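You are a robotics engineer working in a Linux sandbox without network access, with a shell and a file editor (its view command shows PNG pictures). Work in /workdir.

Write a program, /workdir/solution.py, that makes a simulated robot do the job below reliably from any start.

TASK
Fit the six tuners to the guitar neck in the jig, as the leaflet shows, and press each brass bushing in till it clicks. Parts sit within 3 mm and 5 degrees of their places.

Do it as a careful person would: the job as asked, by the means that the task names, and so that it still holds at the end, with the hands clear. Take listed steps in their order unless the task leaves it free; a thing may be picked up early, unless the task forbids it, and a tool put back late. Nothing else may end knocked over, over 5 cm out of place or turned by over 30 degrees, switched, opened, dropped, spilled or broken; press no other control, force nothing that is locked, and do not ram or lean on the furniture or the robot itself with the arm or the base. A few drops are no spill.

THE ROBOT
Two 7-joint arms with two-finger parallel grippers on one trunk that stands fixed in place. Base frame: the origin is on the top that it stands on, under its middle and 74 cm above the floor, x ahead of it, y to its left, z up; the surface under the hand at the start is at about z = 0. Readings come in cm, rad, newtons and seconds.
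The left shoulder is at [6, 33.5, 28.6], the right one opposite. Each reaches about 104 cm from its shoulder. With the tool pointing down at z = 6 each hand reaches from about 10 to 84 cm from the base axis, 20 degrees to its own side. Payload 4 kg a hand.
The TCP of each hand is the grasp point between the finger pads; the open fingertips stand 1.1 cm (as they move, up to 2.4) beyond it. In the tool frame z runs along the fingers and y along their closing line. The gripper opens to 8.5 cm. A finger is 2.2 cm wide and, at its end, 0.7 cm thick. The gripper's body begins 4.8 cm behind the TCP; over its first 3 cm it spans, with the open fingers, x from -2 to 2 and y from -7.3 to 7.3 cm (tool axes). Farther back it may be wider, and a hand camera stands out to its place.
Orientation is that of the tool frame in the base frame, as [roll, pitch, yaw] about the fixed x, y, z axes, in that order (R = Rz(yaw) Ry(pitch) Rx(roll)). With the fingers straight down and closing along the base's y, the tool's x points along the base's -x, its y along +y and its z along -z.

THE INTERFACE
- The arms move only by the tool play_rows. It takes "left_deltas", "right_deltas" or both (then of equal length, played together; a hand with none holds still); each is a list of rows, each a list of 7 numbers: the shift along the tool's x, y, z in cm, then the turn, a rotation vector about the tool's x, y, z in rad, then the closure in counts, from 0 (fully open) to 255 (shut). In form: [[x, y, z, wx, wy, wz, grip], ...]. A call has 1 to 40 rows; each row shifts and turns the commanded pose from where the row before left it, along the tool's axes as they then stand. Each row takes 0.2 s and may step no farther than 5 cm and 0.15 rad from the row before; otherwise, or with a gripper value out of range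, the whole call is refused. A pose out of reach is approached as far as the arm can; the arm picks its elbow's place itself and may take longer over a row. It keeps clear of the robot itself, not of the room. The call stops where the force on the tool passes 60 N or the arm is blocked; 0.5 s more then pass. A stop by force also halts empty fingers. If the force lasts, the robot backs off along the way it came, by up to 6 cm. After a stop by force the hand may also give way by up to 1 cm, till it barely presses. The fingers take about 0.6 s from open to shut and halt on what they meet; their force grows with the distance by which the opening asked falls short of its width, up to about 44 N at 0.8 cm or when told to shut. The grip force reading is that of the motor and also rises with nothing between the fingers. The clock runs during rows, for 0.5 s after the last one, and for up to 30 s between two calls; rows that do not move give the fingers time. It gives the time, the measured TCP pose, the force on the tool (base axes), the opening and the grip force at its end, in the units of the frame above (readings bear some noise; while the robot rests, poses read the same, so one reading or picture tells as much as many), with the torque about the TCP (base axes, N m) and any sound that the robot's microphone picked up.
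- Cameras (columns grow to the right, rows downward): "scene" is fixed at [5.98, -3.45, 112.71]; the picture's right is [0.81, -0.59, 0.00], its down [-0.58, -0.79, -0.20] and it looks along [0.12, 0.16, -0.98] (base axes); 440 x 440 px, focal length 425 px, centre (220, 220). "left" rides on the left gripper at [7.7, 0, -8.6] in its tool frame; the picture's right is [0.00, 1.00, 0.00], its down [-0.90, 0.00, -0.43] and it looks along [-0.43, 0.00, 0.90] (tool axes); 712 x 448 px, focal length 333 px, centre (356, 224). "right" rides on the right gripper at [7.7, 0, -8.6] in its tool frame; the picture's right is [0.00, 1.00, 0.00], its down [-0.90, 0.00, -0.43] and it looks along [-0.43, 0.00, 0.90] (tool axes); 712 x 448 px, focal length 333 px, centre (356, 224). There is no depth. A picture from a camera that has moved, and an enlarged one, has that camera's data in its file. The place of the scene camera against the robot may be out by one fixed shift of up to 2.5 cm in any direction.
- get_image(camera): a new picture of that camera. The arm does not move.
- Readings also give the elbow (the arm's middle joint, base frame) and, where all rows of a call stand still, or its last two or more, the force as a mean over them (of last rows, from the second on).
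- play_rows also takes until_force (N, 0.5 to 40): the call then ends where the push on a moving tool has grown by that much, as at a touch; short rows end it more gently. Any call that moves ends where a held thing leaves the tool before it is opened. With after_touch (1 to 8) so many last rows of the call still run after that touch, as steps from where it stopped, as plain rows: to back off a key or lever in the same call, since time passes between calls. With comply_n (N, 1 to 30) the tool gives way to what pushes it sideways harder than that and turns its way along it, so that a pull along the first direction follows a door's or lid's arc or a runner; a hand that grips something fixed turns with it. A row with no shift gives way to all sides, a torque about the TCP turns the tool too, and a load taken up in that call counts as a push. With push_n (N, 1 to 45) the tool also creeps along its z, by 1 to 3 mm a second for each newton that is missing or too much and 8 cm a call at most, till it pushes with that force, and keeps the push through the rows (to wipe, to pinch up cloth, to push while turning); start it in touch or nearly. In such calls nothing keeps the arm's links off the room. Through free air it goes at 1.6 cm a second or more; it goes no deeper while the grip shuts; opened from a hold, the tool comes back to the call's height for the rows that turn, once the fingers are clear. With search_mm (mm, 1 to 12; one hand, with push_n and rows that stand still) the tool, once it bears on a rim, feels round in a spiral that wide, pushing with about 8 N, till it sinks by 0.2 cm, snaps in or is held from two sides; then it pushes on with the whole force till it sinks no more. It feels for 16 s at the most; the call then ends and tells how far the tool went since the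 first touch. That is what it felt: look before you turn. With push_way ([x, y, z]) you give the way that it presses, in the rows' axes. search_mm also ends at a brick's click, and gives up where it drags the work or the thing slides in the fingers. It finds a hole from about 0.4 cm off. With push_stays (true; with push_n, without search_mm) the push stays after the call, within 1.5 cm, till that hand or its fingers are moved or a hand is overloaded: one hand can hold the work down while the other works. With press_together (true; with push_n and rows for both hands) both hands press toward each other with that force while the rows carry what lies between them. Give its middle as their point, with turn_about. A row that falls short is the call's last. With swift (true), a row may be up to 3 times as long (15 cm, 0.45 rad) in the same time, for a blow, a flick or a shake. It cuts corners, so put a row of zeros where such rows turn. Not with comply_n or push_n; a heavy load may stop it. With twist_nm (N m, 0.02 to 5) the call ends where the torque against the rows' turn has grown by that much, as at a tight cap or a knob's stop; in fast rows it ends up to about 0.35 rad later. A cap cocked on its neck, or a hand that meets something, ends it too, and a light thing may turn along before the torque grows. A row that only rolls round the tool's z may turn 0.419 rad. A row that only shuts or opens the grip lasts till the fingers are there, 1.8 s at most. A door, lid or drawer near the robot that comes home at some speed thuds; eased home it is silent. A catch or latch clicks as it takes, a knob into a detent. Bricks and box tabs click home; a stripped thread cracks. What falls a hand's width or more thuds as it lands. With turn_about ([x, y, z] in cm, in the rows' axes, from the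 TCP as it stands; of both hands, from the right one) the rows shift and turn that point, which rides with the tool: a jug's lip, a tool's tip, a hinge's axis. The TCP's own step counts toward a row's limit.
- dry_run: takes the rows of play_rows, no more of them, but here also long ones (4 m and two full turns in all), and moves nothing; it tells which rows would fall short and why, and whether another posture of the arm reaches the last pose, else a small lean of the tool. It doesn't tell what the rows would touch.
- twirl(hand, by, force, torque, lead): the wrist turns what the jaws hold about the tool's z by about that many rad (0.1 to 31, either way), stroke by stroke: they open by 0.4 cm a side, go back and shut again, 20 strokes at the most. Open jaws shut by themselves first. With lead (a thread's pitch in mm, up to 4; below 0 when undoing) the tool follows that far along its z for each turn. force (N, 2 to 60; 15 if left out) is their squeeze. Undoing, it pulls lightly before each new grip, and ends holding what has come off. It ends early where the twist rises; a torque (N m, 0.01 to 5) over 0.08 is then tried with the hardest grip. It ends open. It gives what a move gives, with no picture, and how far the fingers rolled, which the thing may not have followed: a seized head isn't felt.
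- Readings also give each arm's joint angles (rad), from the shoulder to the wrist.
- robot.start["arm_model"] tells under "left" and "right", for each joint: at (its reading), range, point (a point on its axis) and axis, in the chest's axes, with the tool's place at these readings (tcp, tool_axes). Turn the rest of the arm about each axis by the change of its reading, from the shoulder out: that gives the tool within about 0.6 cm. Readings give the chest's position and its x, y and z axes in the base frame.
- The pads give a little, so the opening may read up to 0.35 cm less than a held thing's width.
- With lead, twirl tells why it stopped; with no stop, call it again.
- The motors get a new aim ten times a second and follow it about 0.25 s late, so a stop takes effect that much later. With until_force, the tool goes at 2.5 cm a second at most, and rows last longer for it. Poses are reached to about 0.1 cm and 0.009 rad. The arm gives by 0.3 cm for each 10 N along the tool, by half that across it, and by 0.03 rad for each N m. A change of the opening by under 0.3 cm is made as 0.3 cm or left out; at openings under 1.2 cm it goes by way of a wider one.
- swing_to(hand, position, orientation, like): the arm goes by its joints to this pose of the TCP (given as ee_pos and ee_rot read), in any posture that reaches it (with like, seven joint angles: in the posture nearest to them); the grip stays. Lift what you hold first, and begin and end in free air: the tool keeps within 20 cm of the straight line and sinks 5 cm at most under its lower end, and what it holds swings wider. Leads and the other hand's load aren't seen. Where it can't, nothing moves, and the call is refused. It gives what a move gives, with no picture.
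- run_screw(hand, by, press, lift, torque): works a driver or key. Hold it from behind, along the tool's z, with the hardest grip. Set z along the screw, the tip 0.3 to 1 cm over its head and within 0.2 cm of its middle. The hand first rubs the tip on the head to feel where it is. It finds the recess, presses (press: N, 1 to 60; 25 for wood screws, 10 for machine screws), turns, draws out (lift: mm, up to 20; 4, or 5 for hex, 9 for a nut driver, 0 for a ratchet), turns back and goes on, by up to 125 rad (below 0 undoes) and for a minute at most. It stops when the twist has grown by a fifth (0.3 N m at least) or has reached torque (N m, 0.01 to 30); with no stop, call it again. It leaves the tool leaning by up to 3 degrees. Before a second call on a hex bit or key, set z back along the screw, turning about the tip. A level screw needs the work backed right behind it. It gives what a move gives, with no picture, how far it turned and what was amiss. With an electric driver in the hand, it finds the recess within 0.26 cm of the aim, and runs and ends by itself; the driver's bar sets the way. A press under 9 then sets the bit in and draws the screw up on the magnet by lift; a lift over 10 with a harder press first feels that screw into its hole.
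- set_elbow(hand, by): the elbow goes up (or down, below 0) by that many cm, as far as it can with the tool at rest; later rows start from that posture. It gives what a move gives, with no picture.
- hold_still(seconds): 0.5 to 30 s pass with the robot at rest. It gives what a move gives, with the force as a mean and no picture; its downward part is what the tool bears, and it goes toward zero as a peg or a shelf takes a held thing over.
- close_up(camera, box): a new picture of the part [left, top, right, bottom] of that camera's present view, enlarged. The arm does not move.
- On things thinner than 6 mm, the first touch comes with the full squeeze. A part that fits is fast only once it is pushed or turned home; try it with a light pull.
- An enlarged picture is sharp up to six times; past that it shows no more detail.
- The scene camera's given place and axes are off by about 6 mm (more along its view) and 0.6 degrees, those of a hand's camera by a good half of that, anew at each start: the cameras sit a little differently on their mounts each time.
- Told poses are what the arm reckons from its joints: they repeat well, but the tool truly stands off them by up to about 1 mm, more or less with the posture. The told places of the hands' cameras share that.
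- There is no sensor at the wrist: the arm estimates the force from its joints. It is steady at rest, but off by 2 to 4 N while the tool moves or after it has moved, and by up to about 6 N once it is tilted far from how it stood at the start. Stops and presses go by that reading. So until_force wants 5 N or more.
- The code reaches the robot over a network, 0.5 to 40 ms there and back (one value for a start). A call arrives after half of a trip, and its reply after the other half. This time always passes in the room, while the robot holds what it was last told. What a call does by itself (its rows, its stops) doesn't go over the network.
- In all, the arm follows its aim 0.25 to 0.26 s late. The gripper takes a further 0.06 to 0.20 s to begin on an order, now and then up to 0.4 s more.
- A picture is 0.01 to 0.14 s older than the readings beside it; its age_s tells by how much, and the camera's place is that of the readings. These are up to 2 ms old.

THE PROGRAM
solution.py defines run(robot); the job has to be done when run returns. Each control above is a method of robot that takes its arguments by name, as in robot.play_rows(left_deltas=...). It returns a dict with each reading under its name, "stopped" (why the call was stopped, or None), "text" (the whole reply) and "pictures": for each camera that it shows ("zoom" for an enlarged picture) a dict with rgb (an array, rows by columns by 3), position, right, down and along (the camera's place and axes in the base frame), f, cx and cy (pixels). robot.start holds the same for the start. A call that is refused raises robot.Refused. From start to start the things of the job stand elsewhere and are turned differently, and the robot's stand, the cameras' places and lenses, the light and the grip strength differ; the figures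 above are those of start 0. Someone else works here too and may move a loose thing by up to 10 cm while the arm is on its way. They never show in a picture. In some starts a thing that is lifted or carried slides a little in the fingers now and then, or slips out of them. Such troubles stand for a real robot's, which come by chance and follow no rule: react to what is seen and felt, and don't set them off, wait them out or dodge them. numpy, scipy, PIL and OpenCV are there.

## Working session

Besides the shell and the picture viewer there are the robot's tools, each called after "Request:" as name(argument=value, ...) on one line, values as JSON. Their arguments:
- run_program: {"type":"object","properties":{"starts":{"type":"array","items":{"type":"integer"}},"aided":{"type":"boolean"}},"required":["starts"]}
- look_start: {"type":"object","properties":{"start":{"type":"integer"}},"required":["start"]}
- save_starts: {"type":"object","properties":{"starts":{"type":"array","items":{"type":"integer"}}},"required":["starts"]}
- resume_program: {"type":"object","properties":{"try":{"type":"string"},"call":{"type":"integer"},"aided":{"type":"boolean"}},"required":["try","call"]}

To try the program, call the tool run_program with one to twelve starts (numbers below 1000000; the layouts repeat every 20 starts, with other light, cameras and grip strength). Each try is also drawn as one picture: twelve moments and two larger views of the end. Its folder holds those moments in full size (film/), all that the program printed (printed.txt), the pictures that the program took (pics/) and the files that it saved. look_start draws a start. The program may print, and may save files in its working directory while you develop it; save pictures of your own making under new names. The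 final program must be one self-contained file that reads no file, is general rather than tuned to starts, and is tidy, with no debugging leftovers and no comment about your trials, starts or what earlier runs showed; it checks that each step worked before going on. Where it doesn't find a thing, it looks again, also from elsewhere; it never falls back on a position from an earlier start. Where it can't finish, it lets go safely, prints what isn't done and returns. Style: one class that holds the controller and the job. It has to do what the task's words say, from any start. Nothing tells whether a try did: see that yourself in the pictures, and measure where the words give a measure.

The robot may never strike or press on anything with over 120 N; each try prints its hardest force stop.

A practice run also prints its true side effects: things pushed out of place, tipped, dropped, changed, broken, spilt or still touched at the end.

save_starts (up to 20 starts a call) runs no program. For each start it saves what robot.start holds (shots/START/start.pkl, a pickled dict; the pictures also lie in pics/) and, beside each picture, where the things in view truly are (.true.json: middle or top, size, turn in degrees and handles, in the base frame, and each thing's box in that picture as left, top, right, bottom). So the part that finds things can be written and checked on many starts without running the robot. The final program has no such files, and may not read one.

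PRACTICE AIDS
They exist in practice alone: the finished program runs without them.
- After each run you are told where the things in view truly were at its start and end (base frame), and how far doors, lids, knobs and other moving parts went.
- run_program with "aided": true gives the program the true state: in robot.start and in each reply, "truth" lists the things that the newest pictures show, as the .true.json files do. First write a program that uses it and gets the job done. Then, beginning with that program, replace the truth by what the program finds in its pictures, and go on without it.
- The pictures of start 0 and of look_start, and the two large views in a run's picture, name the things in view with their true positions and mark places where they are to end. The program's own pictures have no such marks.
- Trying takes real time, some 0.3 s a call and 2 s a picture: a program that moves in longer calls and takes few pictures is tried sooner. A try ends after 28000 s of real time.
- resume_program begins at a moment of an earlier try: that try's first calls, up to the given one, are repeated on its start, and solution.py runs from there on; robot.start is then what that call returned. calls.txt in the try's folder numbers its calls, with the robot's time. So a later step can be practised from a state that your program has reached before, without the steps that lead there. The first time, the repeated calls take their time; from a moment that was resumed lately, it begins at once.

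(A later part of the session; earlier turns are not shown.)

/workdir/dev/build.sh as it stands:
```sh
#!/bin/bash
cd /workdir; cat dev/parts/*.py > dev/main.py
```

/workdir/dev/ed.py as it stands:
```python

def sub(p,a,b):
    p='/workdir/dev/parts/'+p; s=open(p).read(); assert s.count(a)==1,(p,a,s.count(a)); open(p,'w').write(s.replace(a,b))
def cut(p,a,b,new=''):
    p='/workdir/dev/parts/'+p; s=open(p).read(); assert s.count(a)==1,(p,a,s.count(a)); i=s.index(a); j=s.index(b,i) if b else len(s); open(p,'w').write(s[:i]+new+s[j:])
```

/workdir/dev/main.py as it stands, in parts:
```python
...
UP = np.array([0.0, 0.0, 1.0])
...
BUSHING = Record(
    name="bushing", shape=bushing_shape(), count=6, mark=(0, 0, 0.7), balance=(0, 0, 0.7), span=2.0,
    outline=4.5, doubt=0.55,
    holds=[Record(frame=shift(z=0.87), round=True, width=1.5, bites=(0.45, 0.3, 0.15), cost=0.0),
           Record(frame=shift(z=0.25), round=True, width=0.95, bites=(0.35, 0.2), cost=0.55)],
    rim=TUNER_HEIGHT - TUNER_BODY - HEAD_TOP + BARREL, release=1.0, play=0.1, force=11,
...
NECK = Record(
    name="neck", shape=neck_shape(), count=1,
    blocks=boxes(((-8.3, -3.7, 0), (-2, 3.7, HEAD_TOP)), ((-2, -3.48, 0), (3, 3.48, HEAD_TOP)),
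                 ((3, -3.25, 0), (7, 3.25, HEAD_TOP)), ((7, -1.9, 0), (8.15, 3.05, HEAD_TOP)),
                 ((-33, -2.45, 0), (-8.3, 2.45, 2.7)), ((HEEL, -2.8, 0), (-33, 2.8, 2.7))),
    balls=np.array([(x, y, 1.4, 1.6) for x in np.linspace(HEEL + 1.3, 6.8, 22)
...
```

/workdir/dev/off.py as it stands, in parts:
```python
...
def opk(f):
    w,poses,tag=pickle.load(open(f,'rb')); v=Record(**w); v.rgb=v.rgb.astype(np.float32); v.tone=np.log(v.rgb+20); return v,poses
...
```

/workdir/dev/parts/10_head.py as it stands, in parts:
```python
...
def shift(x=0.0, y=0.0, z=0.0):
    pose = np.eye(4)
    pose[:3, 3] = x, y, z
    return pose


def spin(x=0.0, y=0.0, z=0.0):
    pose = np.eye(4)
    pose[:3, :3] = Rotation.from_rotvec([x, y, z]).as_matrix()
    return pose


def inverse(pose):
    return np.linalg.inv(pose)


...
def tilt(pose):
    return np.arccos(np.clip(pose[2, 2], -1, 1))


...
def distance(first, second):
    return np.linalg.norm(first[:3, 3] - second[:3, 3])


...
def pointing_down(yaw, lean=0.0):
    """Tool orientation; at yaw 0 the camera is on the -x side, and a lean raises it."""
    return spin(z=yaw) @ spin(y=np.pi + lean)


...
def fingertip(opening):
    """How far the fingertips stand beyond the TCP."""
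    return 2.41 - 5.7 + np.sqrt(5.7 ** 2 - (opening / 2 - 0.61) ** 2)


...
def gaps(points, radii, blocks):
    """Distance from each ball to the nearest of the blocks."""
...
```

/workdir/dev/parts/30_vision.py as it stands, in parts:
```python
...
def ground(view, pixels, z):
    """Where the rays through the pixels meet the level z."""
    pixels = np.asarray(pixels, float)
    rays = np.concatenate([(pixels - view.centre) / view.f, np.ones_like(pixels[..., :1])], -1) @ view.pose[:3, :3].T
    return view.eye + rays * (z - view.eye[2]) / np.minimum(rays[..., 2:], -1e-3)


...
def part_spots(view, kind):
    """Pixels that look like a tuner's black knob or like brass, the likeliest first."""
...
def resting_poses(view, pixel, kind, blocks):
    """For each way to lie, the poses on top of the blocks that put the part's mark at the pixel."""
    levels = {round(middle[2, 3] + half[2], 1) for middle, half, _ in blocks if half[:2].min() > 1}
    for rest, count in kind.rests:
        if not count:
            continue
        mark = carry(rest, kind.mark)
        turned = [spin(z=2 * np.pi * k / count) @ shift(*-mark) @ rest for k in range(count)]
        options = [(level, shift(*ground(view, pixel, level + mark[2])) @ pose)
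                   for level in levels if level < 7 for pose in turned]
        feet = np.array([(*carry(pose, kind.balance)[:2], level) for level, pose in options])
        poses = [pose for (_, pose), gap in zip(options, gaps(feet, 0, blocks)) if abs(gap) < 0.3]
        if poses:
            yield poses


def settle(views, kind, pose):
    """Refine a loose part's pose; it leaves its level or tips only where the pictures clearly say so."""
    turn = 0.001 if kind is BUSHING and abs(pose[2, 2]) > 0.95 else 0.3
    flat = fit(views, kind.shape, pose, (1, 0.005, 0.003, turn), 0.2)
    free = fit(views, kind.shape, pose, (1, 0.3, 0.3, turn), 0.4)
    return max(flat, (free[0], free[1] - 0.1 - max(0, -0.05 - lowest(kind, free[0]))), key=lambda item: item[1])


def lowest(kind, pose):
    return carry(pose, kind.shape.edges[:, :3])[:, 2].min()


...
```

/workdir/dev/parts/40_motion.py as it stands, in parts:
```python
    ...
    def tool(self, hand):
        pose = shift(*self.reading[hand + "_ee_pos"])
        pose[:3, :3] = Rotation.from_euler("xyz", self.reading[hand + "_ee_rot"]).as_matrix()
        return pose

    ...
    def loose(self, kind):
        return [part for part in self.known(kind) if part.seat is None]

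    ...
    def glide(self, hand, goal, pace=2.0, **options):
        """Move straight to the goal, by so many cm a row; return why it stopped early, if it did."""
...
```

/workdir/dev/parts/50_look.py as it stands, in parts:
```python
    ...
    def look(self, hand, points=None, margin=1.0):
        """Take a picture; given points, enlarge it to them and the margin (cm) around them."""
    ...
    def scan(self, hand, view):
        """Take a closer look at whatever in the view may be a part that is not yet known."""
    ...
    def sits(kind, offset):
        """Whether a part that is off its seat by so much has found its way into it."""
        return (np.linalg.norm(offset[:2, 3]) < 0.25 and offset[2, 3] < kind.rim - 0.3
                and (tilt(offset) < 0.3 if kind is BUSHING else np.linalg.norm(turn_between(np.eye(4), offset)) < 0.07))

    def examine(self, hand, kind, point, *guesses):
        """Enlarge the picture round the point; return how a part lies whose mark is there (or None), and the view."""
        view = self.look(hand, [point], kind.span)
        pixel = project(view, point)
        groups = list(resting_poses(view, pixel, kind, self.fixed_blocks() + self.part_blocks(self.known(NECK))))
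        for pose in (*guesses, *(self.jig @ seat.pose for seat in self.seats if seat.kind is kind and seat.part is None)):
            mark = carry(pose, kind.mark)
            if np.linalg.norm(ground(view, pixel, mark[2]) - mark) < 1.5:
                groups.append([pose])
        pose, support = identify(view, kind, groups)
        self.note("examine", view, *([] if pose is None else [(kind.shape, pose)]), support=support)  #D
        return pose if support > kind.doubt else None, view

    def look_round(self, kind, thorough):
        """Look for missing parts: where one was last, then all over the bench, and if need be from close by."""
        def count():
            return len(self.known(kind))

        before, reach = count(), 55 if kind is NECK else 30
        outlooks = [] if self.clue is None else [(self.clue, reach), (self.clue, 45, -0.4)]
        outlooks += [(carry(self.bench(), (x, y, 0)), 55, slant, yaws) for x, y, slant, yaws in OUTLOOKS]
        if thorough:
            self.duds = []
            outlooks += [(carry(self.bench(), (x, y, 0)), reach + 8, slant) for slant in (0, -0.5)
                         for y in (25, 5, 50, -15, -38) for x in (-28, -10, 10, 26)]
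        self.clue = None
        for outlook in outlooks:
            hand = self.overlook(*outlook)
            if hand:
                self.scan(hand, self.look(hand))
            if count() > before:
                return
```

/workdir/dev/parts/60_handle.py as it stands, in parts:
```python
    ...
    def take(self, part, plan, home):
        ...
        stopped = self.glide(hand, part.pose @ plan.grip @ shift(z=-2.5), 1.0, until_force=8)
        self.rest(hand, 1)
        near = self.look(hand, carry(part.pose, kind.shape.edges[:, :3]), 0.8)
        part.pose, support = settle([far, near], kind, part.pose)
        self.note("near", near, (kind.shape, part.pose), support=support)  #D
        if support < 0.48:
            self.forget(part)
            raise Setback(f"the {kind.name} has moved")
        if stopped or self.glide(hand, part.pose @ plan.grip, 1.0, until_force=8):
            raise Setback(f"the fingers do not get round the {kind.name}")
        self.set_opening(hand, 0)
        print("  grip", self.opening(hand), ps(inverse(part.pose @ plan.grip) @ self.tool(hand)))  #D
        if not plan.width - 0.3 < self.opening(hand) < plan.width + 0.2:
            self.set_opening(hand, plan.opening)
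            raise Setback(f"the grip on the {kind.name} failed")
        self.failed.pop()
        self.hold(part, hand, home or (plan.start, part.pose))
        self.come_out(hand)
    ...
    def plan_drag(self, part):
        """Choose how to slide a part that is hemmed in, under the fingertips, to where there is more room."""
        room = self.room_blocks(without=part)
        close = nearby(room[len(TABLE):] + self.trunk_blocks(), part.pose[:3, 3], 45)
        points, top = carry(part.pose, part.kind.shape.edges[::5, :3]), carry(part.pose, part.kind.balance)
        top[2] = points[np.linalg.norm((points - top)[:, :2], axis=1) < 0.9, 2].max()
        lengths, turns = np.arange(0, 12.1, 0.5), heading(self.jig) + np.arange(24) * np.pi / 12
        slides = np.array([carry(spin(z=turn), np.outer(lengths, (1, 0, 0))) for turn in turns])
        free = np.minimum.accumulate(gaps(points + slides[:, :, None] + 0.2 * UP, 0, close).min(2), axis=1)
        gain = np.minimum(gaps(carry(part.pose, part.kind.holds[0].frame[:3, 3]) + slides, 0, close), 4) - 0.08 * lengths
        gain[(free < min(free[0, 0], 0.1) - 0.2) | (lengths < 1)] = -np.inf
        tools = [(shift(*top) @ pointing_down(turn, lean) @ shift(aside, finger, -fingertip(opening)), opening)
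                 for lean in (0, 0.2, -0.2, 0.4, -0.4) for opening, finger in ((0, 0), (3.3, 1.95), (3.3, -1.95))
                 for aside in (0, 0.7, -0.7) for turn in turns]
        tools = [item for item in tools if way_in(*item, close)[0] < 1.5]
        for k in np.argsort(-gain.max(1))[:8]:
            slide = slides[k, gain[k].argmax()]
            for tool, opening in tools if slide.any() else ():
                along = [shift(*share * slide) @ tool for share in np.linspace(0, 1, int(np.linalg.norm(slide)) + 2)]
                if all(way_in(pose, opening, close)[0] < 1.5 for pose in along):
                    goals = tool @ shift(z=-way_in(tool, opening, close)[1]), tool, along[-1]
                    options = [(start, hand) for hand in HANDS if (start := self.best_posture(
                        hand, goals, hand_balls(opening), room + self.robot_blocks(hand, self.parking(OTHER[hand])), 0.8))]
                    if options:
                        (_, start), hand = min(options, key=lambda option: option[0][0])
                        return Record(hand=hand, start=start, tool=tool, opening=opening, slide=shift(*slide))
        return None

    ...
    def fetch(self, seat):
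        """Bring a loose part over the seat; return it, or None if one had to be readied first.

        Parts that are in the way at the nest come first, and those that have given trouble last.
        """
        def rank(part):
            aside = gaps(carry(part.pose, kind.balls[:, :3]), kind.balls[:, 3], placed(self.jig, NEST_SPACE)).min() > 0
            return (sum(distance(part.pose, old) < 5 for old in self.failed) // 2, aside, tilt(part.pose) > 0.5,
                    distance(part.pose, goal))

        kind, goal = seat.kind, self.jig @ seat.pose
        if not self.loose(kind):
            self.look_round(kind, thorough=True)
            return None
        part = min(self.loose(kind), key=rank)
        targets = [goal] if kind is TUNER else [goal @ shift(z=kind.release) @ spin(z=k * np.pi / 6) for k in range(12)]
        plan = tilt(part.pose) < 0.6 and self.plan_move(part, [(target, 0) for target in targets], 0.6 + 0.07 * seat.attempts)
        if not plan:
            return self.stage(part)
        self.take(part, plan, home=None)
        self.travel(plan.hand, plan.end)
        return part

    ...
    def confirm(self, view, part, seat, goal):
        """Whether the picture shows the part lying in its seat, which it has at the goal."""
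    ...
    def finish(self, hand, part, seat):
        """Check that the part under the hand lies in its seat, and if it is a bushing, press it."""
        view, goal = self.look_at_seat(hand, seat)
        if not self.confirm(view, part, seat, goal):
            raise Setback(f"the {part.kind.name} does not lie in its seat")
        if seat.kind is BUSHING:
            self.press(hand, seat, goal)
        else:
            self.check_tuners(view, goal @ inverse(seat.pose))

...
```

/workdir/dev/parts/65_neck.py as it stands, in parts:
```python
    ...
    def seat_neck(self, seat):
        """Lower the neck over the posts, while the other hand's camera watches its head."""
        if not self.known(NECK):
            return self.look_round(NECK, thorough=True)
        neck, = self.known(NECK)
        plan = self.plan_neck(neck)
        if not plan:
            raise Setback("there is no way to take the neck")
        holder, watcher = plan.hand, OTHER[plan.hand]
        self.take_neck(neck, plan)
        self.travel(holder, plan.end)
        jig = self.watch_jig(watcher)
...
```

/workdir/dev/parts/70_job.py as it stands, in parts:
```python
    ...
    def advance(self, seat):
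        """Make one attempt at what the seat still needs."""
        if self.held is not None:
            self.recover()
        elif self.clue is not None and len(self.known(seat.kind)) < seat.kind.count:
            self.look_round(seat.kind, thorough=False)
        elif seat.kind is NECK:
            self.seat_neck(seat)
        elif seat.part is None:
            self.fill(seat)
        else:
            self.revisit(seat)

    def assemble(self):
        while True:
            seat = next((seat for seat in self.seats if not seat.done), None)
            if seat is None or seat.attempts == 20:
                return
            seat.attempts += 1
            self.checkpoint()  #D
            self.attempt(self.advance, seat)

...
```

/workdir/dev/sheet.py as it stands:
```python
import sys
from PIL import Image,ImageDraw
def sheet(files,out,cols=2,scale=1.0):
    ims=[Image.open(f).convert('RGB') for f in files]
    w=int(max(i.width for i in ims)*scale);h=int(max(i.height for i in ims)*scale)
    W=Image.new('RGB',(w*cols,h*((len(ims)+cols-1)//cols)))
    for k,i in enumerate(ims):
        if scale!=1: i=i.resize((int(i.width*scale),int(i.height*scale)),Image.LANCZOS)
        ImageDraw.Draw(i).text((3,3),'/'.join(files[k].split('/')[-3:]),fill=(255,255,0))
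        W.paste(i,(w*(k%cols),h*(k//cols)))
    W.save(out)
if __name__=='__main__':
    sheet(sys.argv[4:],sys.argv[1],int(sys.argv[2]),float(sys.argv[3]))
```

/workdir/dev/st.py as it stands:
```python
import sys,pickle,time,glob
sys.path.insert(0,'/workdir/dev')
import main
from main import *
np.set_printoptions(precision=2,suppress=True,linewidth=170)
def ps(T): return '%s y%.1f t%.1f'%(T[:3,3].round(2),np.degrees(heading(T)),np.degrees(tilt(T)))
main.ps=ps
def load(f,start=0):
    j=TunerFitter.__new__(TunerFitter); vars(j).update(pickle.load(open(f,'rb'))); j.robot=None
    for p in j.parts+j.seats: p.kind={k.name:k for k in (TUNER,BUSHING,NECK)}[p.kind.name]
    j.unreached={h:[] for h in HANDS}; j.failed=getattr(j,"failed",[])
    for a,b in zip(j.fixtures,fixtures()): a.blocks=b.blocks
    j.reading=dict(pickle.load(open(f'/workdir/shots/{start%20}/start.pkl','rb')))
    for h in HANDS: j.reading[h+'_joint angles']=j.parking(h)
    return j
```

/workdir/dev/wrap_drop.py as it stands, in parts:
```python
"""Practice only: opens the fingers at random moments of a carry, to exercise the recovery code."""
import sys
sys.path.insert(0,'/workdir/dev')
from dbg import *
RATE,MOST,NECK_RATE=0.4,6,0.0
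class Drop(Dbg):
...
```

Request:
run_program(starts=[1,4,2,3,6,7])

```text
start 1: the program ran to its end; ended at 2136 s after 838 calls; force stops 0; side effects: none; picture: runs/040_start1/film.png
truly, at the start (base frame, cm): fretted guitar neck middle [55.4, -12.7, 1.4], turned -45.0 degrees; tuner middle [10.9, 18.9, 1.9], turned -26.0 degrees; tuner middle [18.0, -17.1, 1.9], turned 71.0 degrees; tuner middle [23.3, 6.5, 1.9], turned 145.0 degrees; tuner middle [16.8, 10.7, 1.9], turned 9.0 degrees; tuner middle [26.4, 15.4, 1.9], turned -164.0 degrees; tuner middle [25.1, 24.2, 1.9], turned -162.0 degrees; brass bushing middle [42.8, 9.2, 0.6], turned -118.0 degrees; brass bushing middle [47.4, -14.3, 0.6], turned 108.0 degrees; brass bushing middle [24.4, -18.0, 0.6], turned 64.0 degrees; brass bushing middle [32.5, -30.4, 0.6], turned -78.0 degrees; brass bushing middle [36.6, -39.0, 0.6], turned 171.0 degrees; brass bushing middle [50.0, -39.0, 0.6], turned 38.0 degrees; leaflet middle [65.5, 6.0, 13.3], turned -45.0 degrees; nut blanks carton middle [37.6, 33.4, 4.2], turned -48.0 degrees
truly, at the end (base frame, cm): 
Setback: the tuner slipped out of the fingers.
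Setback: the bushing slipped out of the fingers.
Setback: there is no way to take the bushing.
Setback: the bushing slipped out of the fingers.
Setback: the bushing slipped out of the fingers.
Setback: the bushing slipped out of the fingers.
Setback: the bushing slipped out of the fingers.
Setback: there is no way to take the bushing.
Setback: there is no way to take the bushing.
Setback: there is no way to take the bushing.
Setback: there is no way to take the bushing.
Setback: there is no way to take the bushing.
Setback: there is no way to take the bushing.
Setback: there is no way to take the bushing.
Setback: there is no way to take the bushing.
Setback: there is no way to take the bushing.
Not done: bushing (far row, place 3)

start 4: the program ran to its end; ended at 1581 s after 713 calls; force stops 0; side effects: none; picture: runs/040_start4/film.png
truly, at the start (base frame, cm): fretted guitar neck middle [45.2, -3.1, 1.4], turned -90.0 degrees; tuner middle [35.5, 55.4, 1.9], turned 123.0 degrees; tuner middle [40.7, 45.9, 1.9], turned -75.0 degrees; tuner middle [13.7, 2.8, 1.9], turned 6.0 degrees; tuner middle [52.4, 17.2, 1.9], turned 160.0 degrees; tuner middle [44.9, 37.7, 1.9], turned 19.0 degrees; tuner middle [58.3, 27.5, 1.9], turned -67.0 degrees; brass bushing middle [26.6, 12.8, 0.6], turned 91.0 degrees; brass bushing middle [30.1, 35.4, 0.6], turned -30.0 degrees; strap pins carton middle [65.2, -43.0, 21.0], turned -98.0 degrees; leaflet middle [65.6, 3.0, 13.3], turned -90.0 degrees; dots carton middle [65.2, -36.0, 4.2], turned -90.0 degrees; nut blanks carton middle [65.2, 42.0, 4.2], turned -93.0 degrees
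truly, at the end (base frame, cm): fretted guitar neck middle [32.3, -3.6, 4.5], turned -90.0 degrees; tuner middle [35.6, 25.0, 3.9], turned 90.0 degrees; tuner middle [35.8, 21.0, 3.9], turned 90.0 degrees; tuner middle [28.5, 17.0, 3.9], turned -90.0 degrees; tuner middle [28.7, 21.0, 3.9], turned -90.0 degrees; tuner middle [28.8, 25.0, 3.9], turned -91.0 degrees; tuner middle [36.0, 17.0, 3.9], turned 90.0 degrees; brass bushing middle [23.0, 23.9, 0.6], turned -4.0 degrees; brass bushing middle [30.2, 20.9, 5.9], turned 29.0 degrees; brass bushing middle [30.0, 17.0, 4.4], turned -22.0 degrees
Setback: the tuner slipped out of the fingers.
REFUSED left [[-1.211  0.785 -0.663  2.321 -0.236  0.752  2.478]
 [ 1.363  0.553  0.03   2.122  0.155  1.189  0.127]] it found no way there; nothing moved
Setback: the tuner slipped out of the fingers.
Setback: a tuner has left its pocket.
Setback: the tuner slipped out of the fingers.
REFUSED right [[ 1.278  0.955  0.454  1.299  0.269  0.367  2.194]
 [ 0.856  0.89  -0.175  1.197 -0.581  0.527 -2.067]] it found no way there; nothing moved
REFUSED right [[ 1.278  0.955  0.454  1.299  0.269  0.367  2.194]
 [ 1.067  0.922  0.139  1.248 -0.156  0.447  0.063]] it found no way there; nothing moved
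REFUSED right [[ 1.066  0.922  0.141  1.253 -0.164  0.44   0.07 ]
 [ 0.856  0.89  -0.175  1.197 -0.581  0.527 -2.067]] it found no way there; nothing moved
Setback: the bushing slipped out of the fingers.
Setback: the bushing lies otherwise than was thought.
Setback: the bushing slipped out of the fingers.
Setback: the bushing slipped out of the fingers.
Setback: the grip on the bushing failed.
REFUSED right [[ 1.381  1.141  0.199  0.803  0.148  0.749 -0.654]
 [ 1.016  1.166 -0.222  0.7   -0.142  0.735 -2.539]] it found no way there; nothing moved
Setback: the bushing slipped out of the fingers.
Setback: the bushing does not lie in its seat.
Setback: the bushing does not lie in its seat.
Setback: the bushing does not lie in its seat.
Setback: the bushing does not lie in its seat.
Setback: the bushing does not lie in its seat.
Not done: bushing (near row, place 2), bushing (near row, place 3), bushing (far row, place 1), bushing (far row, place 2), bushing (far row, place 3)

start 2: the program ran to its end; ended at 1160 s after 630 calls; force stops 0; side effects: none; picture: runs/040_start2/film.png
truly, at the start (base frame, cm): fretted guitar neck middle [64.0, -20.3, 1.4], turned -42.0 degrees; tuner middle [30.2, 16.6, 1.9], turned -4.0 degrees; tuner middle [16.4, 13.4, 1.9], turned -151.0 degrees; tuner middle [22.0, -8.3, 1.9], turned -19.0 degrees; tuner middle [16.6, 1.8, 1.9], turned 32.0 degrees; tuner middle [17.5, -13.0, 1.9], turned -49.0 degrees; tuner middle [26.1, 22.9, 1.9], turned 9.0 degrees; brass bushing middle [35.0, -34.7, 0.6], turned -133.0 degrees; brass bushing middle [25.7, -33.6, 0.6], turned -33.0 degrees; brass bushing middle [58.5, -23.2, 0.6], turned -24.0 degrees; brass bushing middle [23.4, -19.4, 0.6], turned -148.0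 degrees; brass bushing middle [27.1, -25.1, 0.6], turned 72.0 degrees; brass bushing middle [33.4, -29.0, 0.6], turned -180.0 degrees; leaflet middle [65.3, 5.2, 13.3], turned -49.0 degrees
truly, at the end (base frame, cm): fretted guitar neck middle [46.5, -22.3, 4.5], turned -45.0 degrees; tuner middle [34.7, -5.0, 3.9], turned 135.0 degrees; tuner middle [28.7, 0.4, 3.9], turned 135.0 degrees; tuner middle [29.3, -10.4, 3.9], turned -46.0 degrees; tuner middle [23.9, -4.4, 3.9], turned -46.0 degrees; tuner middle [26.6, -7.4, 3.9], turned -45.0 degrees; tuner middle [31.7, -2.3, 3.9], turned 136.0 degrees; brass bushing middle [30.7, -3.4, 4.4], turned -93.0 degrees; brass bushing middle [33.6, -6.1, 4.4], turned -66.0 degrees; brass bushing middle [27.7, -0.7, 4.4], turned 51.0 degrees; brass bushing middle [30.4, -9.3, 4.4], turned -127.0 degrees; brass bushing middle [27.7, -6.3, 4.4], turned 101.0 degrees; brass bushing middle [25.1, -3.3, 4.4], turned 149.0 degrees; fret wire carton middle [24.9, 46.1, 4.2], turned -43.0 degrees
Setback: the tuner slipped out of the fingers.
Setback: the tuner slipped out of the fingers.
Setback: a tuner has left its pocket.
Setback: the tuner lies otherwise than was thought.
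Setback: the bushing slipped out of the fingers.
Setback: the bushing slipped out of the fingers.
The job is done.

start 3: the program ran to its end; ended at 1514 s after 674 calls; force stops 0; side effects: none; picture: runs/040_start3/film.png
truly, at the start (base frame, cm): fretted guitar neck middle [52.7, -10.2, 1.4], turned -45.0 degrees; tuner middle [21.2, 18.6, 1.9], turned 8.0 degrees; tuner middle [20.5, -24.1, 1.9], turned -105.0 degrees; tuner middle [15.9, 23.5, 1.9], turned 147.0 degrees; tuner middle [-1.7, 15.0, 1.9], turned 69.0 degrees; tuner middle [18.2, 10.4, 1.9], turned 97.0 degrees; tuner middle [6.2, -10.3, 1.9], turned 47.0 degrees; brass bushing middle [60.8, -8.3, 0.6], turned -169.0 degrees; brass bushing middle [44.8, -41.4, 0.6], turned 85.0 degrees; leaflet middle [62.0, 9.2, 13.3], turned -43.0 degrees
truly, at the end (base frame, cm): fretted guitar neck middle [43.0, -18.7, 4.5], turned -45.0 degrees; tuner middle [20.4, -0.8, 3.9], turned -46.0 degrees; tuner middle [23.1, -3.8, 3.9], turned -46.0 degrees; tuner middle [31.1, -1.4, 3.9], turned 136.0 degrees; tuner middle [25.2, 3.9, 3.9], turned 135.0 degrees; tuner middle [25.8, -6.8, 3.9], turned -45.0 degrees; tuner middle [28.2, 1.3, 3.9], turned 135.0 degrees; brass bushing middle [26.9, -5.7, 4.4], turned 23.0 degrees; brass bushing middle [21.5, 0.2, 4.4], turned -97.0 degrees; brass bushing middle [24.2, -2.7, 4.4], turned -128.0 degrees; brass bushing middle [30.1, -2.5, 4.4], turned 99.0 degrees; brass bushing middle [27.1, 0.2, 4.4], turned 123.0 degrees; brass bushing middle [24.1, 2.9, 4.4], turned -82.0 degrees; fret wire carton middle [21.4, 49.6, 4.2], turned -43.0 degrees
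Setback: the tuner slipped out of the fingers.
Setback: the tuner slipped out of the fingers.
Setback: the tuner slipped out of the fingers.
Setback: the tuner slipped out of the fingers.
Setback: the tuner slipped out of the fingers.
Setback: the tuner slipped out of the fingers.
Setback: the bushing is not where it was.
Setback: the bushing slipped out of the fingers.
Setback: the bushing slipped out of the fingers.
Setback: the bushing lies otherwise than was thought.
The job is done.

start 6: the program ran to its end; ended at 1239 s after 627 calls; force stops 0; side effects: none; picture: runs/040_start6/film.png
truly, at the start (base frame, cm): fretted guitar neck middle [58.3, -12.3, 1.4], turned -47.0 degrees; tuner middle [14.9, 21.1, 1.9], turned -141.0 degrees; tuner middle [3.5, -9.1, 1.9], turned 154.0 degrees; tuner middle [13.6, -15.7, 1.9], turned -82.0 degrees; tuner middle [23.0, 11.5, 1.9], turned -105.0 degrees; tuner middle [27.8, 20.0, 1.9], turned -48.0 degrees; tuner middle [11.0, -8.1, 1.9], turned -121.0 degrees; brass bushing middle [48.6, -13.4, 0.6], turned -125.0 degrees; brass bushing middle [27.5, -23.7, 0.6], turned -19.0 degrees; brass bushing middle [43.5, -35.4, 1.4], turned 23.0 degrees; brass bushing middle [31.6, -29.9, 0.6], turned -124.0 degrees; leaflet middle [62.2, 8.7, 13.3], turned -48.0 degrees
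truly, at the end (base frame, cm): fretted guitar neck middle [46.5, -22.3, 4.5], turned -45.0 degrees; tuner middle [28.8, 0.4, 3.9], turned 135.0 degrees; tuner middle [23.9, -4.4, 3.9], turned -46.0 degrees; tuner middle [29.3, -10.3, 3.9], turned -46.0 degrees; tuner middle [26.6, -7.4, 3.9], turned -45.0 degrees; tuner middle [34.7, -5.0, 3.9], turned 135.0 degrees; tuner middle [31.7, -2.3, 3.9], turned 135.0 degrees; brass bushing middle [33.6, -6.1, 4.4], turned -153.0 degrees; brass bushing middle [27.7, -6.3, 4.4], turned 81.0 degrees; brass bushing middle [30.4, -9.3, 4.4], turned -8.0 degrees; brass bushing middle [27.7, -0.7, 4.4], turned 131.0 degrees; brass bushing middle [30.6, -3.4, 4.4], turned -109.0 degrees; brass bushing middle [25.0, -3.3, 4.4], turned -96.0 degrees; fret wire carton middle [24.9, 46.1, 4.2], turned -43.0 degrees
Setback: the tuner slipped out of the fingers.
Setback: the tuner slipped out of the fingers.
Setback: the tuner slipped out of the fingers.
Setback: the tuner slipped out of the fingers.
Setback: the tuner slipped out of the fingers.
Setback: the tuner slipped out of the fingers.
Setback: the tuner slipped out of the fingers.
The job is done.

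start 7: the program ran to its end; ended at 1499 s after 739 calls; force stops 0; side effects: none; picture: runs/040_start7/film.png
truly, at the start (base frame, cm): fretted guitar neck middle [50.9, -4.1, 1.4], turned -46.0 degrees; tuner middle [22.5, -30.2, 1.9], turned -118.0 degrees; tuner middle [18.6, 19.6, 1.9], turned -104.0 degrees; tuner middle [17.5, 13.1, 1.9], turned 34.0 degrees; tuner middle [6.0, 6.9, 1.9], turned -48.0 degrees; tuner middle [14.6, 7.8, 1.9], turned 32.0 degrees; tuner middle [13.6, -4.8, 1.9], turned -127.0 degrees; brass bushing middle [15.9, -25.5, 0.6], turned -129.0 degrees; brass bushing middle [36.0, -38.2, 0.6], turned -111.0 degrees; brass bushing middle [36.7, -43.2, 0.6], turned -86.0 degrees; brass bushing middle [26.2, -26.9, 0.6], turned -176.0 degrees; brass bushing middle [45.9, -10.3, 0.6], turned 26.0 degrees; leaflet middle [66.9, 3.3, 13.3], turned -45.0 degrees; nut blanks carton middle [37.6, 33.4, 4.2], turned -48.0 degrees
truly, at the end (base frame, cm): fretted guitar neck middle [46.6, -22.2, 4.5], turned -45.0 degrees; tuner middle [34.7, -5.0, 3.9], turned 135.0 degrees; tuner middle [31.7, -2.3, 3.9], turned 135.0 degrees; tuner middle [23.9, -4.4, 3.9], turned -45.0 degrees; tuner middle [28.7, 0.4, 3.9], turned 135.0 degrees; tuner middle [26.6, -7.4, 3.9], turned -45.0 degrees; tuner middle [29.3, -10.4, 3.9], turned -45.0 degrees; brass bushing middle [27.6, -0.7, 4.4], turned -113.0 degrees; brass bushing middle [30.6, -3.4, 4.4], turned -9.0 degrees; brass bushing middle [25.0, -3.4, 4.4], turned -59.0 degrees; brass bushing middle [33.6, -6.1, 4.4], turned -58.0 degrees; brass bushing middle [27.7, -6.3, 4.4], turned -149.0 degrees; brass bushing middle [30.4, -9.3, 4.4], turned 77.0 degrees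; copper wire spool middle [-12.6, 79.3, 22.0], turned -45.0 degrees; fret wire carton middle [24.9, 46.1, 4.2], turned -43.0 degrees
Setback: the tuner slipped out of the fingers.
Setback: the bushing lies otherwise than was thought.
Setback: the bushing slipped out of the fingers.
Setback: the bushing slipped out of the fingers.
Setback: the bushing slipped out of the fingers.
Setback: the bushing slipped out of the fingers.
Setback: the bushing slipped out of the fingers.
The job is done.
```

```bash
cd /workdir; grep -E "^plan drag|touch.*\[.*\[|slid" runs/040_*/log.txt | cut -c1-170; grep -B3 -m1 "no way" runs/040_start1/log.txt | cut -c1-150; grep -n -m1 -B22 "does not lie" runs/040_start4/log.txt | grep -v state | cut -c1-150; grep -B4 "grip on the" runs/040_start4/log.txt | cut -c1-150
```

```text
runs/040_start4/log.txt:plan drag bushing [26.39 13.03  0.45] y-172.6 t67.0 right [-4.8  2.8] [26.31 13.66  3.91] y-75.0 t180.0 t 863
runs/040_start4/log.txt:  touch [-0.05 -0.    0.1 ] y0.1 t0.3 [-0.7, -3.5, 4.6]
runs/040_start4/log.txt:  slid [0.01 0.06 0.29] y0.1 t0.1 [0.3, -1.5, 1.6]
runs/040_start6/log.txt:plan drag tuner [24.11  5.79  0.94] y55.4 t89.9 left [-3.2  3.2] [24.49  4.93  4.25] y-45.0 t180.0 t 465
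runs/040_start6/log.txt:  touch [-0.02 -0.02 -0.22] y0.3 t0.2 [0.1, 1.8, 6.1]
runs/040_start6/log.txt:  slid [ 0.07 -0.02  0.03] y-0.0 t0.0 [1.2, 0.6, 0.6]
  93 examine [ 27.65 -11.4    1.1 ] y0.0 t180.0 0.5
  94 examine [ 27.62 -11.5    1.1 ] y0.0 t180.0 0.68
  state t0766 t 766.0
Setback: there is no way to take the bushing.
329-  131 examine [37.99 46.96  0.45] y-45.8 t67.0 0.83
330-  132 near [38.   46.97  0.45] y-45.8 t66.9 0.79
331-  grip 1.41 [ 0.01  0.01 -0.04] y0.0 t0.1
332-REFUSED right [[ 1.381  1.141  0.199  0.803  0.148  0.749 -0.654]
333- [ 1.016  1.166 -0.222  0.7   -0.142  0.735 -2.539]] it found no way there; nothing moved
334-  set down [38.24 47.09 -0.  ] y-180.0 t0.4
335-  133 examine [38.29 47.2  -0.  ] y-0.0 t0.0 0.9
338-plan bushing [38.29 47.2  -0.  ] y-0.0 t0.0 left 0.54 [0.2  0.05 2.82] y-165.0 t6.0 tight 0.0 6.0 t 1479
339-  134 examine [38.24 47.36 -0.  ] y-0.0 t0.0 0.89
340-  135 near [38.23 47.35  0.  ] y-0.0 t0.0 0.78
341-  grip 1.48 [-0.03 -0.   -0.05] y-0.0 t0.2
342-  DROP bushing [-0.01  2.04 10.76] y-104.9 t0.3
343-Setback: the bushing slipped out of the fingers.
344-     at 1518.5
346-  136 examine [30.15 21.03  4.8 ] y-0.0 t7.3 0.72
348-  137 seat [32.31 21.15  3.06] y90.2 t0.1 0.71
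349-  138 confirm [30.39 20.88  3.76] y0.2 t0.1 0.33
350-   lies [ 0.1  -0.26  0.01] y0.0 t0.1 0.33
351:Setback: the bushing does not lie in its seat.
plan bushing [23.23 23.32  0.67] y9.4 t79.3 left 4.96 [ 0.2  -0.96  2.77] y101.6 t18.0 tight 0.0 6.0 t 1253
  126 examine [23.02 23.54  0.45] y-173.3 t67.0 0.8
  127 near [23.02 23.39  0.19] y1.4 t64.4 0.56
  grip 0.0 [-0.31 -0.02 -2.89] y0.5 t3.3
Setback: the grip on the bushing failed.
```

```bash
cd /workdir; python3 dev/sheet.py /tmp/a.png 3 0.6 runs/040_start1/o094.jpg runs/040_start4/o125.jpg runs/040_start4/o126.jpg runs/040_start4/o127.jpg runs/040_start4/o136.jpg runs/040_start4/o138.jpg; grep -B14 -A8 "grip on the" runs/040_start4/log.txt | grep -v state | cut -c1-170
```

```text
plan bushing [29.97 22.01  5.6 ] y-0.0 t180.0 left 7.85 [ 0.63  1.09 -1.66] y-120.0 t162.0 tight 0.0 6.0 t 1185
  122 examine [29.98 22.07  5.6 ] y-0.0 t180.0 0.71
  123 near [29.97 22.06  5.6 ] y-0.0 t180.0 0.7
  grip 0.91 [-0.02  0.11  0.04] y0.2 t0.3
  set down [38.16 46.93  0.9 ] y-6.5 t101.8
  124 examine [38.58 47.12  0.61] y-8.9 t77.5 0.52
  125 examine [38.3  47.25  0.75] y-5.1 t90.0 0.77
plan bushing [23.23 23.32  0.67] y9.4 t79.3 left 4.96 [ 0.2  -0.96  2.77] y101.6 t18.0 tight 0.0 6.0 t 1253
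  126 examine [23.02 23.54  0.45] y-173.3 t67.0 0.8
  127 near [23.02 23.39  0.19] y1.4 t64.4 0.56
  grip 0.0 [-0.31 -0.02 -2.89] y0.5 t3.3
Setback: the grip on the bushing failed.
     at 1271.8
plan bushing [38.3  47.25  0.75] y-5.1 t90.0 right 5.9 [-0.    1.8   2.02] y90.0 t48.0 tight 0.0 6.0 t 1274
  128 examine [38.33 47.03  0.75] y-5.2 t90.0 0.87
  129 near [38.34 47.02  0.75] y-5.4 t90.0 0.82
  grip 1.41 [-0.04 -0.02 -0.02] y0.2 t0.2
  set down [38.24 47.06  0.45] y135.1 t0.2
  130 examine [38.   46.96  0.45] y-45.9 t67.0 0.84
```

View /tmp/a.png

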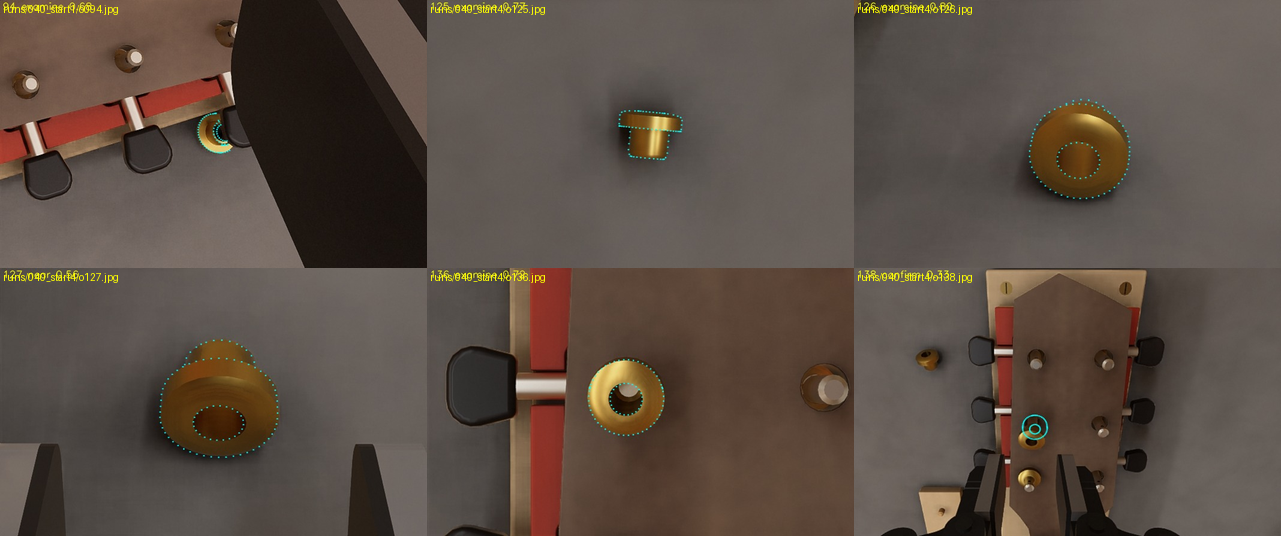

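```bash
cd /workdir; cat > /tmp/e.py <<'E'
from ed import *
sub('60_handle.py','''                 for lean in (0, 0.2, -0.2, 0.4, -0.4) for opening, finger in ((0, 0), (3.3, 1.95), (3.3, -1.95))
                 for aside in (0, 0.7, -0.7) for turn in turns]''','''                 for fingers in (((0, 0), (3.3, 1.95), (3.3, -1.95)), ((2.3, 0.85), (2.3, -0.85)))
                 for lean, (opening, finger), aside, turn in product((0, 0.2, -0.2, 0.4, -0.4), fingers, (0, 0.7, -0.7), turns)]''')
sub('60_handle.py','''        if stopped or self.glide(hand, part.pose @ plan.grip, 1.0, until_force=8):
''','''        grip = part.pose @ plan.grip
        if stopped or self.glide(hand, grip, 1.0, until_force=8) or distance(self.tool(hand), grip) > 0.25:
''')
sub('30_vision.py','''free[1] - 0.1 - max(0, -0.05 - lowest(kind, free[0]))''','''free[1] - 0.1 - 2 * max(0, -0.08 - lowest(kind, free[0]))''')
sub('50_look.py','''offset[2, 3] < kind.rim - 0.3
''','''offset[2, 3] < kind.rim / 2
''')
sub('50_look.py','''        for pose in (*guesses, *(self.jig @ seat.pose for seat in self.seats if seat.kind is kind and seat.part is None)):
''','''        seated = [self.jig @ seat.pose @ shift(z=share * kind.rim) for share in (0, 0.4, 0.8)
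                  for seat in self.seats if seat.kind is kind and seat.part is None]
        for pose in (*guesses, *seated):
''')
sub('50_look.py','''    def look_round(self, kind, thorough):
        """Look for missing parts: where one was last, then all over the bench, and if need be from close by."""
''','''    def look_round(self, seat, thorough):
        """Look for missing parts: where one was last, then all over the bench, and if need be from close by."""
''')
sub('50_look.py','''        before, reach = count(), 55 if kind is NECK else 30
        outlooks = [] if self.clue is None else [(self.clue, reach), (self.clue, 45, -0.4)]
''','''        kind = seat.kind
        before, reach = count(), 55 if kind is NECK else 30
        slant = (0, -0.4, 0.3)[seat.attempts // 4 % 3]
        outlooks = [] if self.clue is None else [(self.clue, reach, slant), (self.clue, 45, -0.4 - slant)]
''')
sub('60_handle.py','self.look_round(kind, thorough=True)','self.look_round(seat, thorough=True)')
sub('65_neck.py','self.look_round(NECK, thorough=True)','self.look_round(seat, thorough=True)')
sub('70_job.py','self.look_round(seat.kind, thorough=False)','self.look_round(seat, thorough=False)')
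sub('70_job.py','seat.attempts == 20','seat.attempts == 30')
sub('60_handle.py','''        if not self.confirm(view, part, seat, goal):
''','''        if not self.confirm(view, part, seat, goal):
            self.scan(hand, self.look(hand))
''')
E
dev/pd /tmp/e.py; sh dev/build.sh; cat > /tmp/t.py <<'E'
from st import *
import off
j=load('runs/040_start1/t0766.state',1)
for part in j.loose(BUSHING):
    if tilt(part.pose)>.6:
        t=time.time(); plan=j.plan_drag(part)
        print(ps(inverse(j.jig)@part.pose),'->',plan and '%s %s %s'%(plan.hand,ps(inverse(j.jig)@plan.tool),plan.slide[:3,3]@j.jig[:3,:3]),'%.0fs'%(time.time()-t))
j=load(sorted(glob.glob('runs/040_start4/t151*.state'))[-1],4)
for n in (136,138):
    v,_=off.opk(f'runs/040_start4/o{n}.pk'); j.look=lambda *a:v; j.note=lambda *a,**k:print(k)
    for px in part_spots(v,BUSHING)[:3]:
        p=j.examine('left',BUSHING,ground(v,px,.6))[0]; print(n,p is not None and ps(p))
E
dev/pd /tmp/t.py; grep -n "clue" dev/parts/*.py | cut -c1-170
```

```text
{'support': 0.7996713975645975}
136 [30.16 20.92  5.4 ] y-0.0 t0.0
{'support': 0.8158793579357005}
138 [23.1  23.47  0.45] y-173.8 t67.0
{'support': 0.6150185120171031}
138 [30.6  18.33  0.45] y-20.3 t67.0
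{'support': 0.48038003654262773}
138 False
dev/parts/35_class.py:16:        self.jig = self.held = self.clue = None
dev/parts/40_motion.py:35:        self.clue, self.duds = carry(part.pose, part.kind.shape.centre) * (1, 1, 0), []
dev/parts/50_look.py:189:        outlooks = [] if self.clue is None else [(self.clue, reach, slant), (self.clue, 45, -0.4 - slant)]
dev/parts/50_look.py:195:        self.clue = None
dev/parts/60_handle.py:199:        self.way_out[hand], self.clue = plan.slide @ self.way_out[hand], carry(plan.slide, self.clue)
dev/parts/70_job.py:42:        elif self.clue is not None and len(self.known(seat.kind)) < seat.kind.count:
```

```bash
cd /workdir; cat > /tmp/e.py <<'E'
from ed import *
sub('30_vision.py','''        poses = [pose for (_, pose), gap in zip(options, gaps(feet, 0, blocks)) if abs(gap) < 0.3]
''','''        borne = (np.abs(gaps(feet, 0, blocks)) < 0.3) & (gaps(feet + 0.5 * UP, 0, blocks) > 0)
        poses = [pose for (_, pose), good in zip(options, borne) if good]
''')
E
dev/pd /tmp/e.py; sh dev/build.sh; cat > /tmp/t.py <<'E'
from st import *
j=load('runs/040_start1/t0766.state',1)
part=Record(kind=BUSHING,seat=None,pose=shift(27.62,-11.5,1.1)@spin(x=np.pi)); j.parts.append(part); P=inverse(j.jig)@part.pose
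for du in (0,.2,.4,.8):
    part.pose=j.jig@shift(du)@P
    t=time.time(); plan=j.plan_drag(part)
    print(ps(inverse(j.jig)@part.pose),'->',plan and '%s %s %s %s'%(plan.hand,plan.opening,ps(inverse(j.jig)@plan.tool),plan.slide[:3,3]@j.jig[:3,:3]),'%.0fs'%(time.time()-t))
E
dev/pd /tmp/t.py
```

```text
[-3.62  5.79  1.1 ] y-135.2 t180.0 -> None 4s
[-3.42  5.79  1.1 ] y-135.2 t180.0 -> None 4s
[-3.22  5.79  1.1 ] y-135.2 t180.0 -> left 2.3 [-3.86  6.68  3.49] y-105.0 t180.0 [0. 4. 0.] 4s
[-2.82  5.79  1.1 ] y-135.2 t180.0 -> None 4s
```

```bash
cd /workdir; cat > /tmp/e.py <<'E'
from ed import *
cut('60_handle.py','        tools = [(shift(*top) @ pointing_down(turn, lean)','        tools = [item for item','''        fingers = [(0, 0)] + [(2.6, side * finger) for finger in (1.65, 1.3, 1.0) for side in (-1, 1)]
        tools = [(shift(*top) @ pointing_down(turn, lean) @ shift(aside, finger, -fingertip(opening)), opening)
                 for (opening, finger), lean, aside, turn in product(fingers, (0, 0.2, -0.2, 0.4, -0.4), (0, 0.7, -0.7), turns)]
''')
E
dev/pd /tmp/e.py; sh dev/build.sh; sed -i 's/(0,.2,.4,.8)/(.3,.4,.6,.8,1.2,1.6)/' /tmp/t.py; dev/pd /tmp/t.py; sed 's/^RATE,MOST,NECK_RATE=.*/RATE,MOST,NECK_RATE=0.0,1,1.0/' dev/wrap_drop.py > solution.py; grep -n "plan neck" runs/033_start{9,10,12,13}/log.txt | cut -c1-140
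```

```text
[-3.32  5.79  1.1 ] y-135.2 t180.0 -> left 2.6 [-3.99  7.16  3.29] y75.0 t168.5 [0. 4. 0.] 6s
[-3.22  5.79  1.1 ] y-135.2 t180.0 -> left 2.6 [-4.    6.72  3.48] y75.0 t180.0 [0. 4. 0.] 6s
[-3.02  5.79  1.1 ] y-135.2 t180.0 -> left 2.6 [-3.57  7.44  3.29] y60.0 t168.5 [1.04 3.86 0.  ] 6s
[-2.82  5.79  1.1 ] y-135.2 t180.0 -> left 2.6 [-3.6   7.04  3.48] y60.0 t180.0 [1.04 3.86 0.  ] 6s
[-2.42  5.79  1.1 ] y-135.2 t180.0 -> left 2.6 [-3.5   7.22  3.48] y60.0 t180.0 [0. 4. 0.] 6s
[-2.02  5.79  1.1 ] y-135.2 t180.0 -> None 6s
runs/033_start9/log.txt:112:plan neck [51.47 24.32 -0.04] y91.9 t0.1 right 0.17 [-27.     0.     2.92] y0.0 t0.0 t 373
runs/033_start10/log.txt:119:plan neck [53.94 20.82  0.  ] y89.2 t0.1 right 0.24 [-27.    -0.     2.92] y180.0 t0.0 t 408
runs/033_start12/log.txt:117:plan neck [47.66 19.54  0.02] y91.6 t0.1 right 0.25 [-27.     0.     2.92] y0.0 t0.0 t 400
runs/033_start13/log.txt:138:plan neck [36.38 10.04  0.03] y133.3 t0.1 right 0.17 [-27.     0.     2.92] y0.0 t0.0 t 511
```

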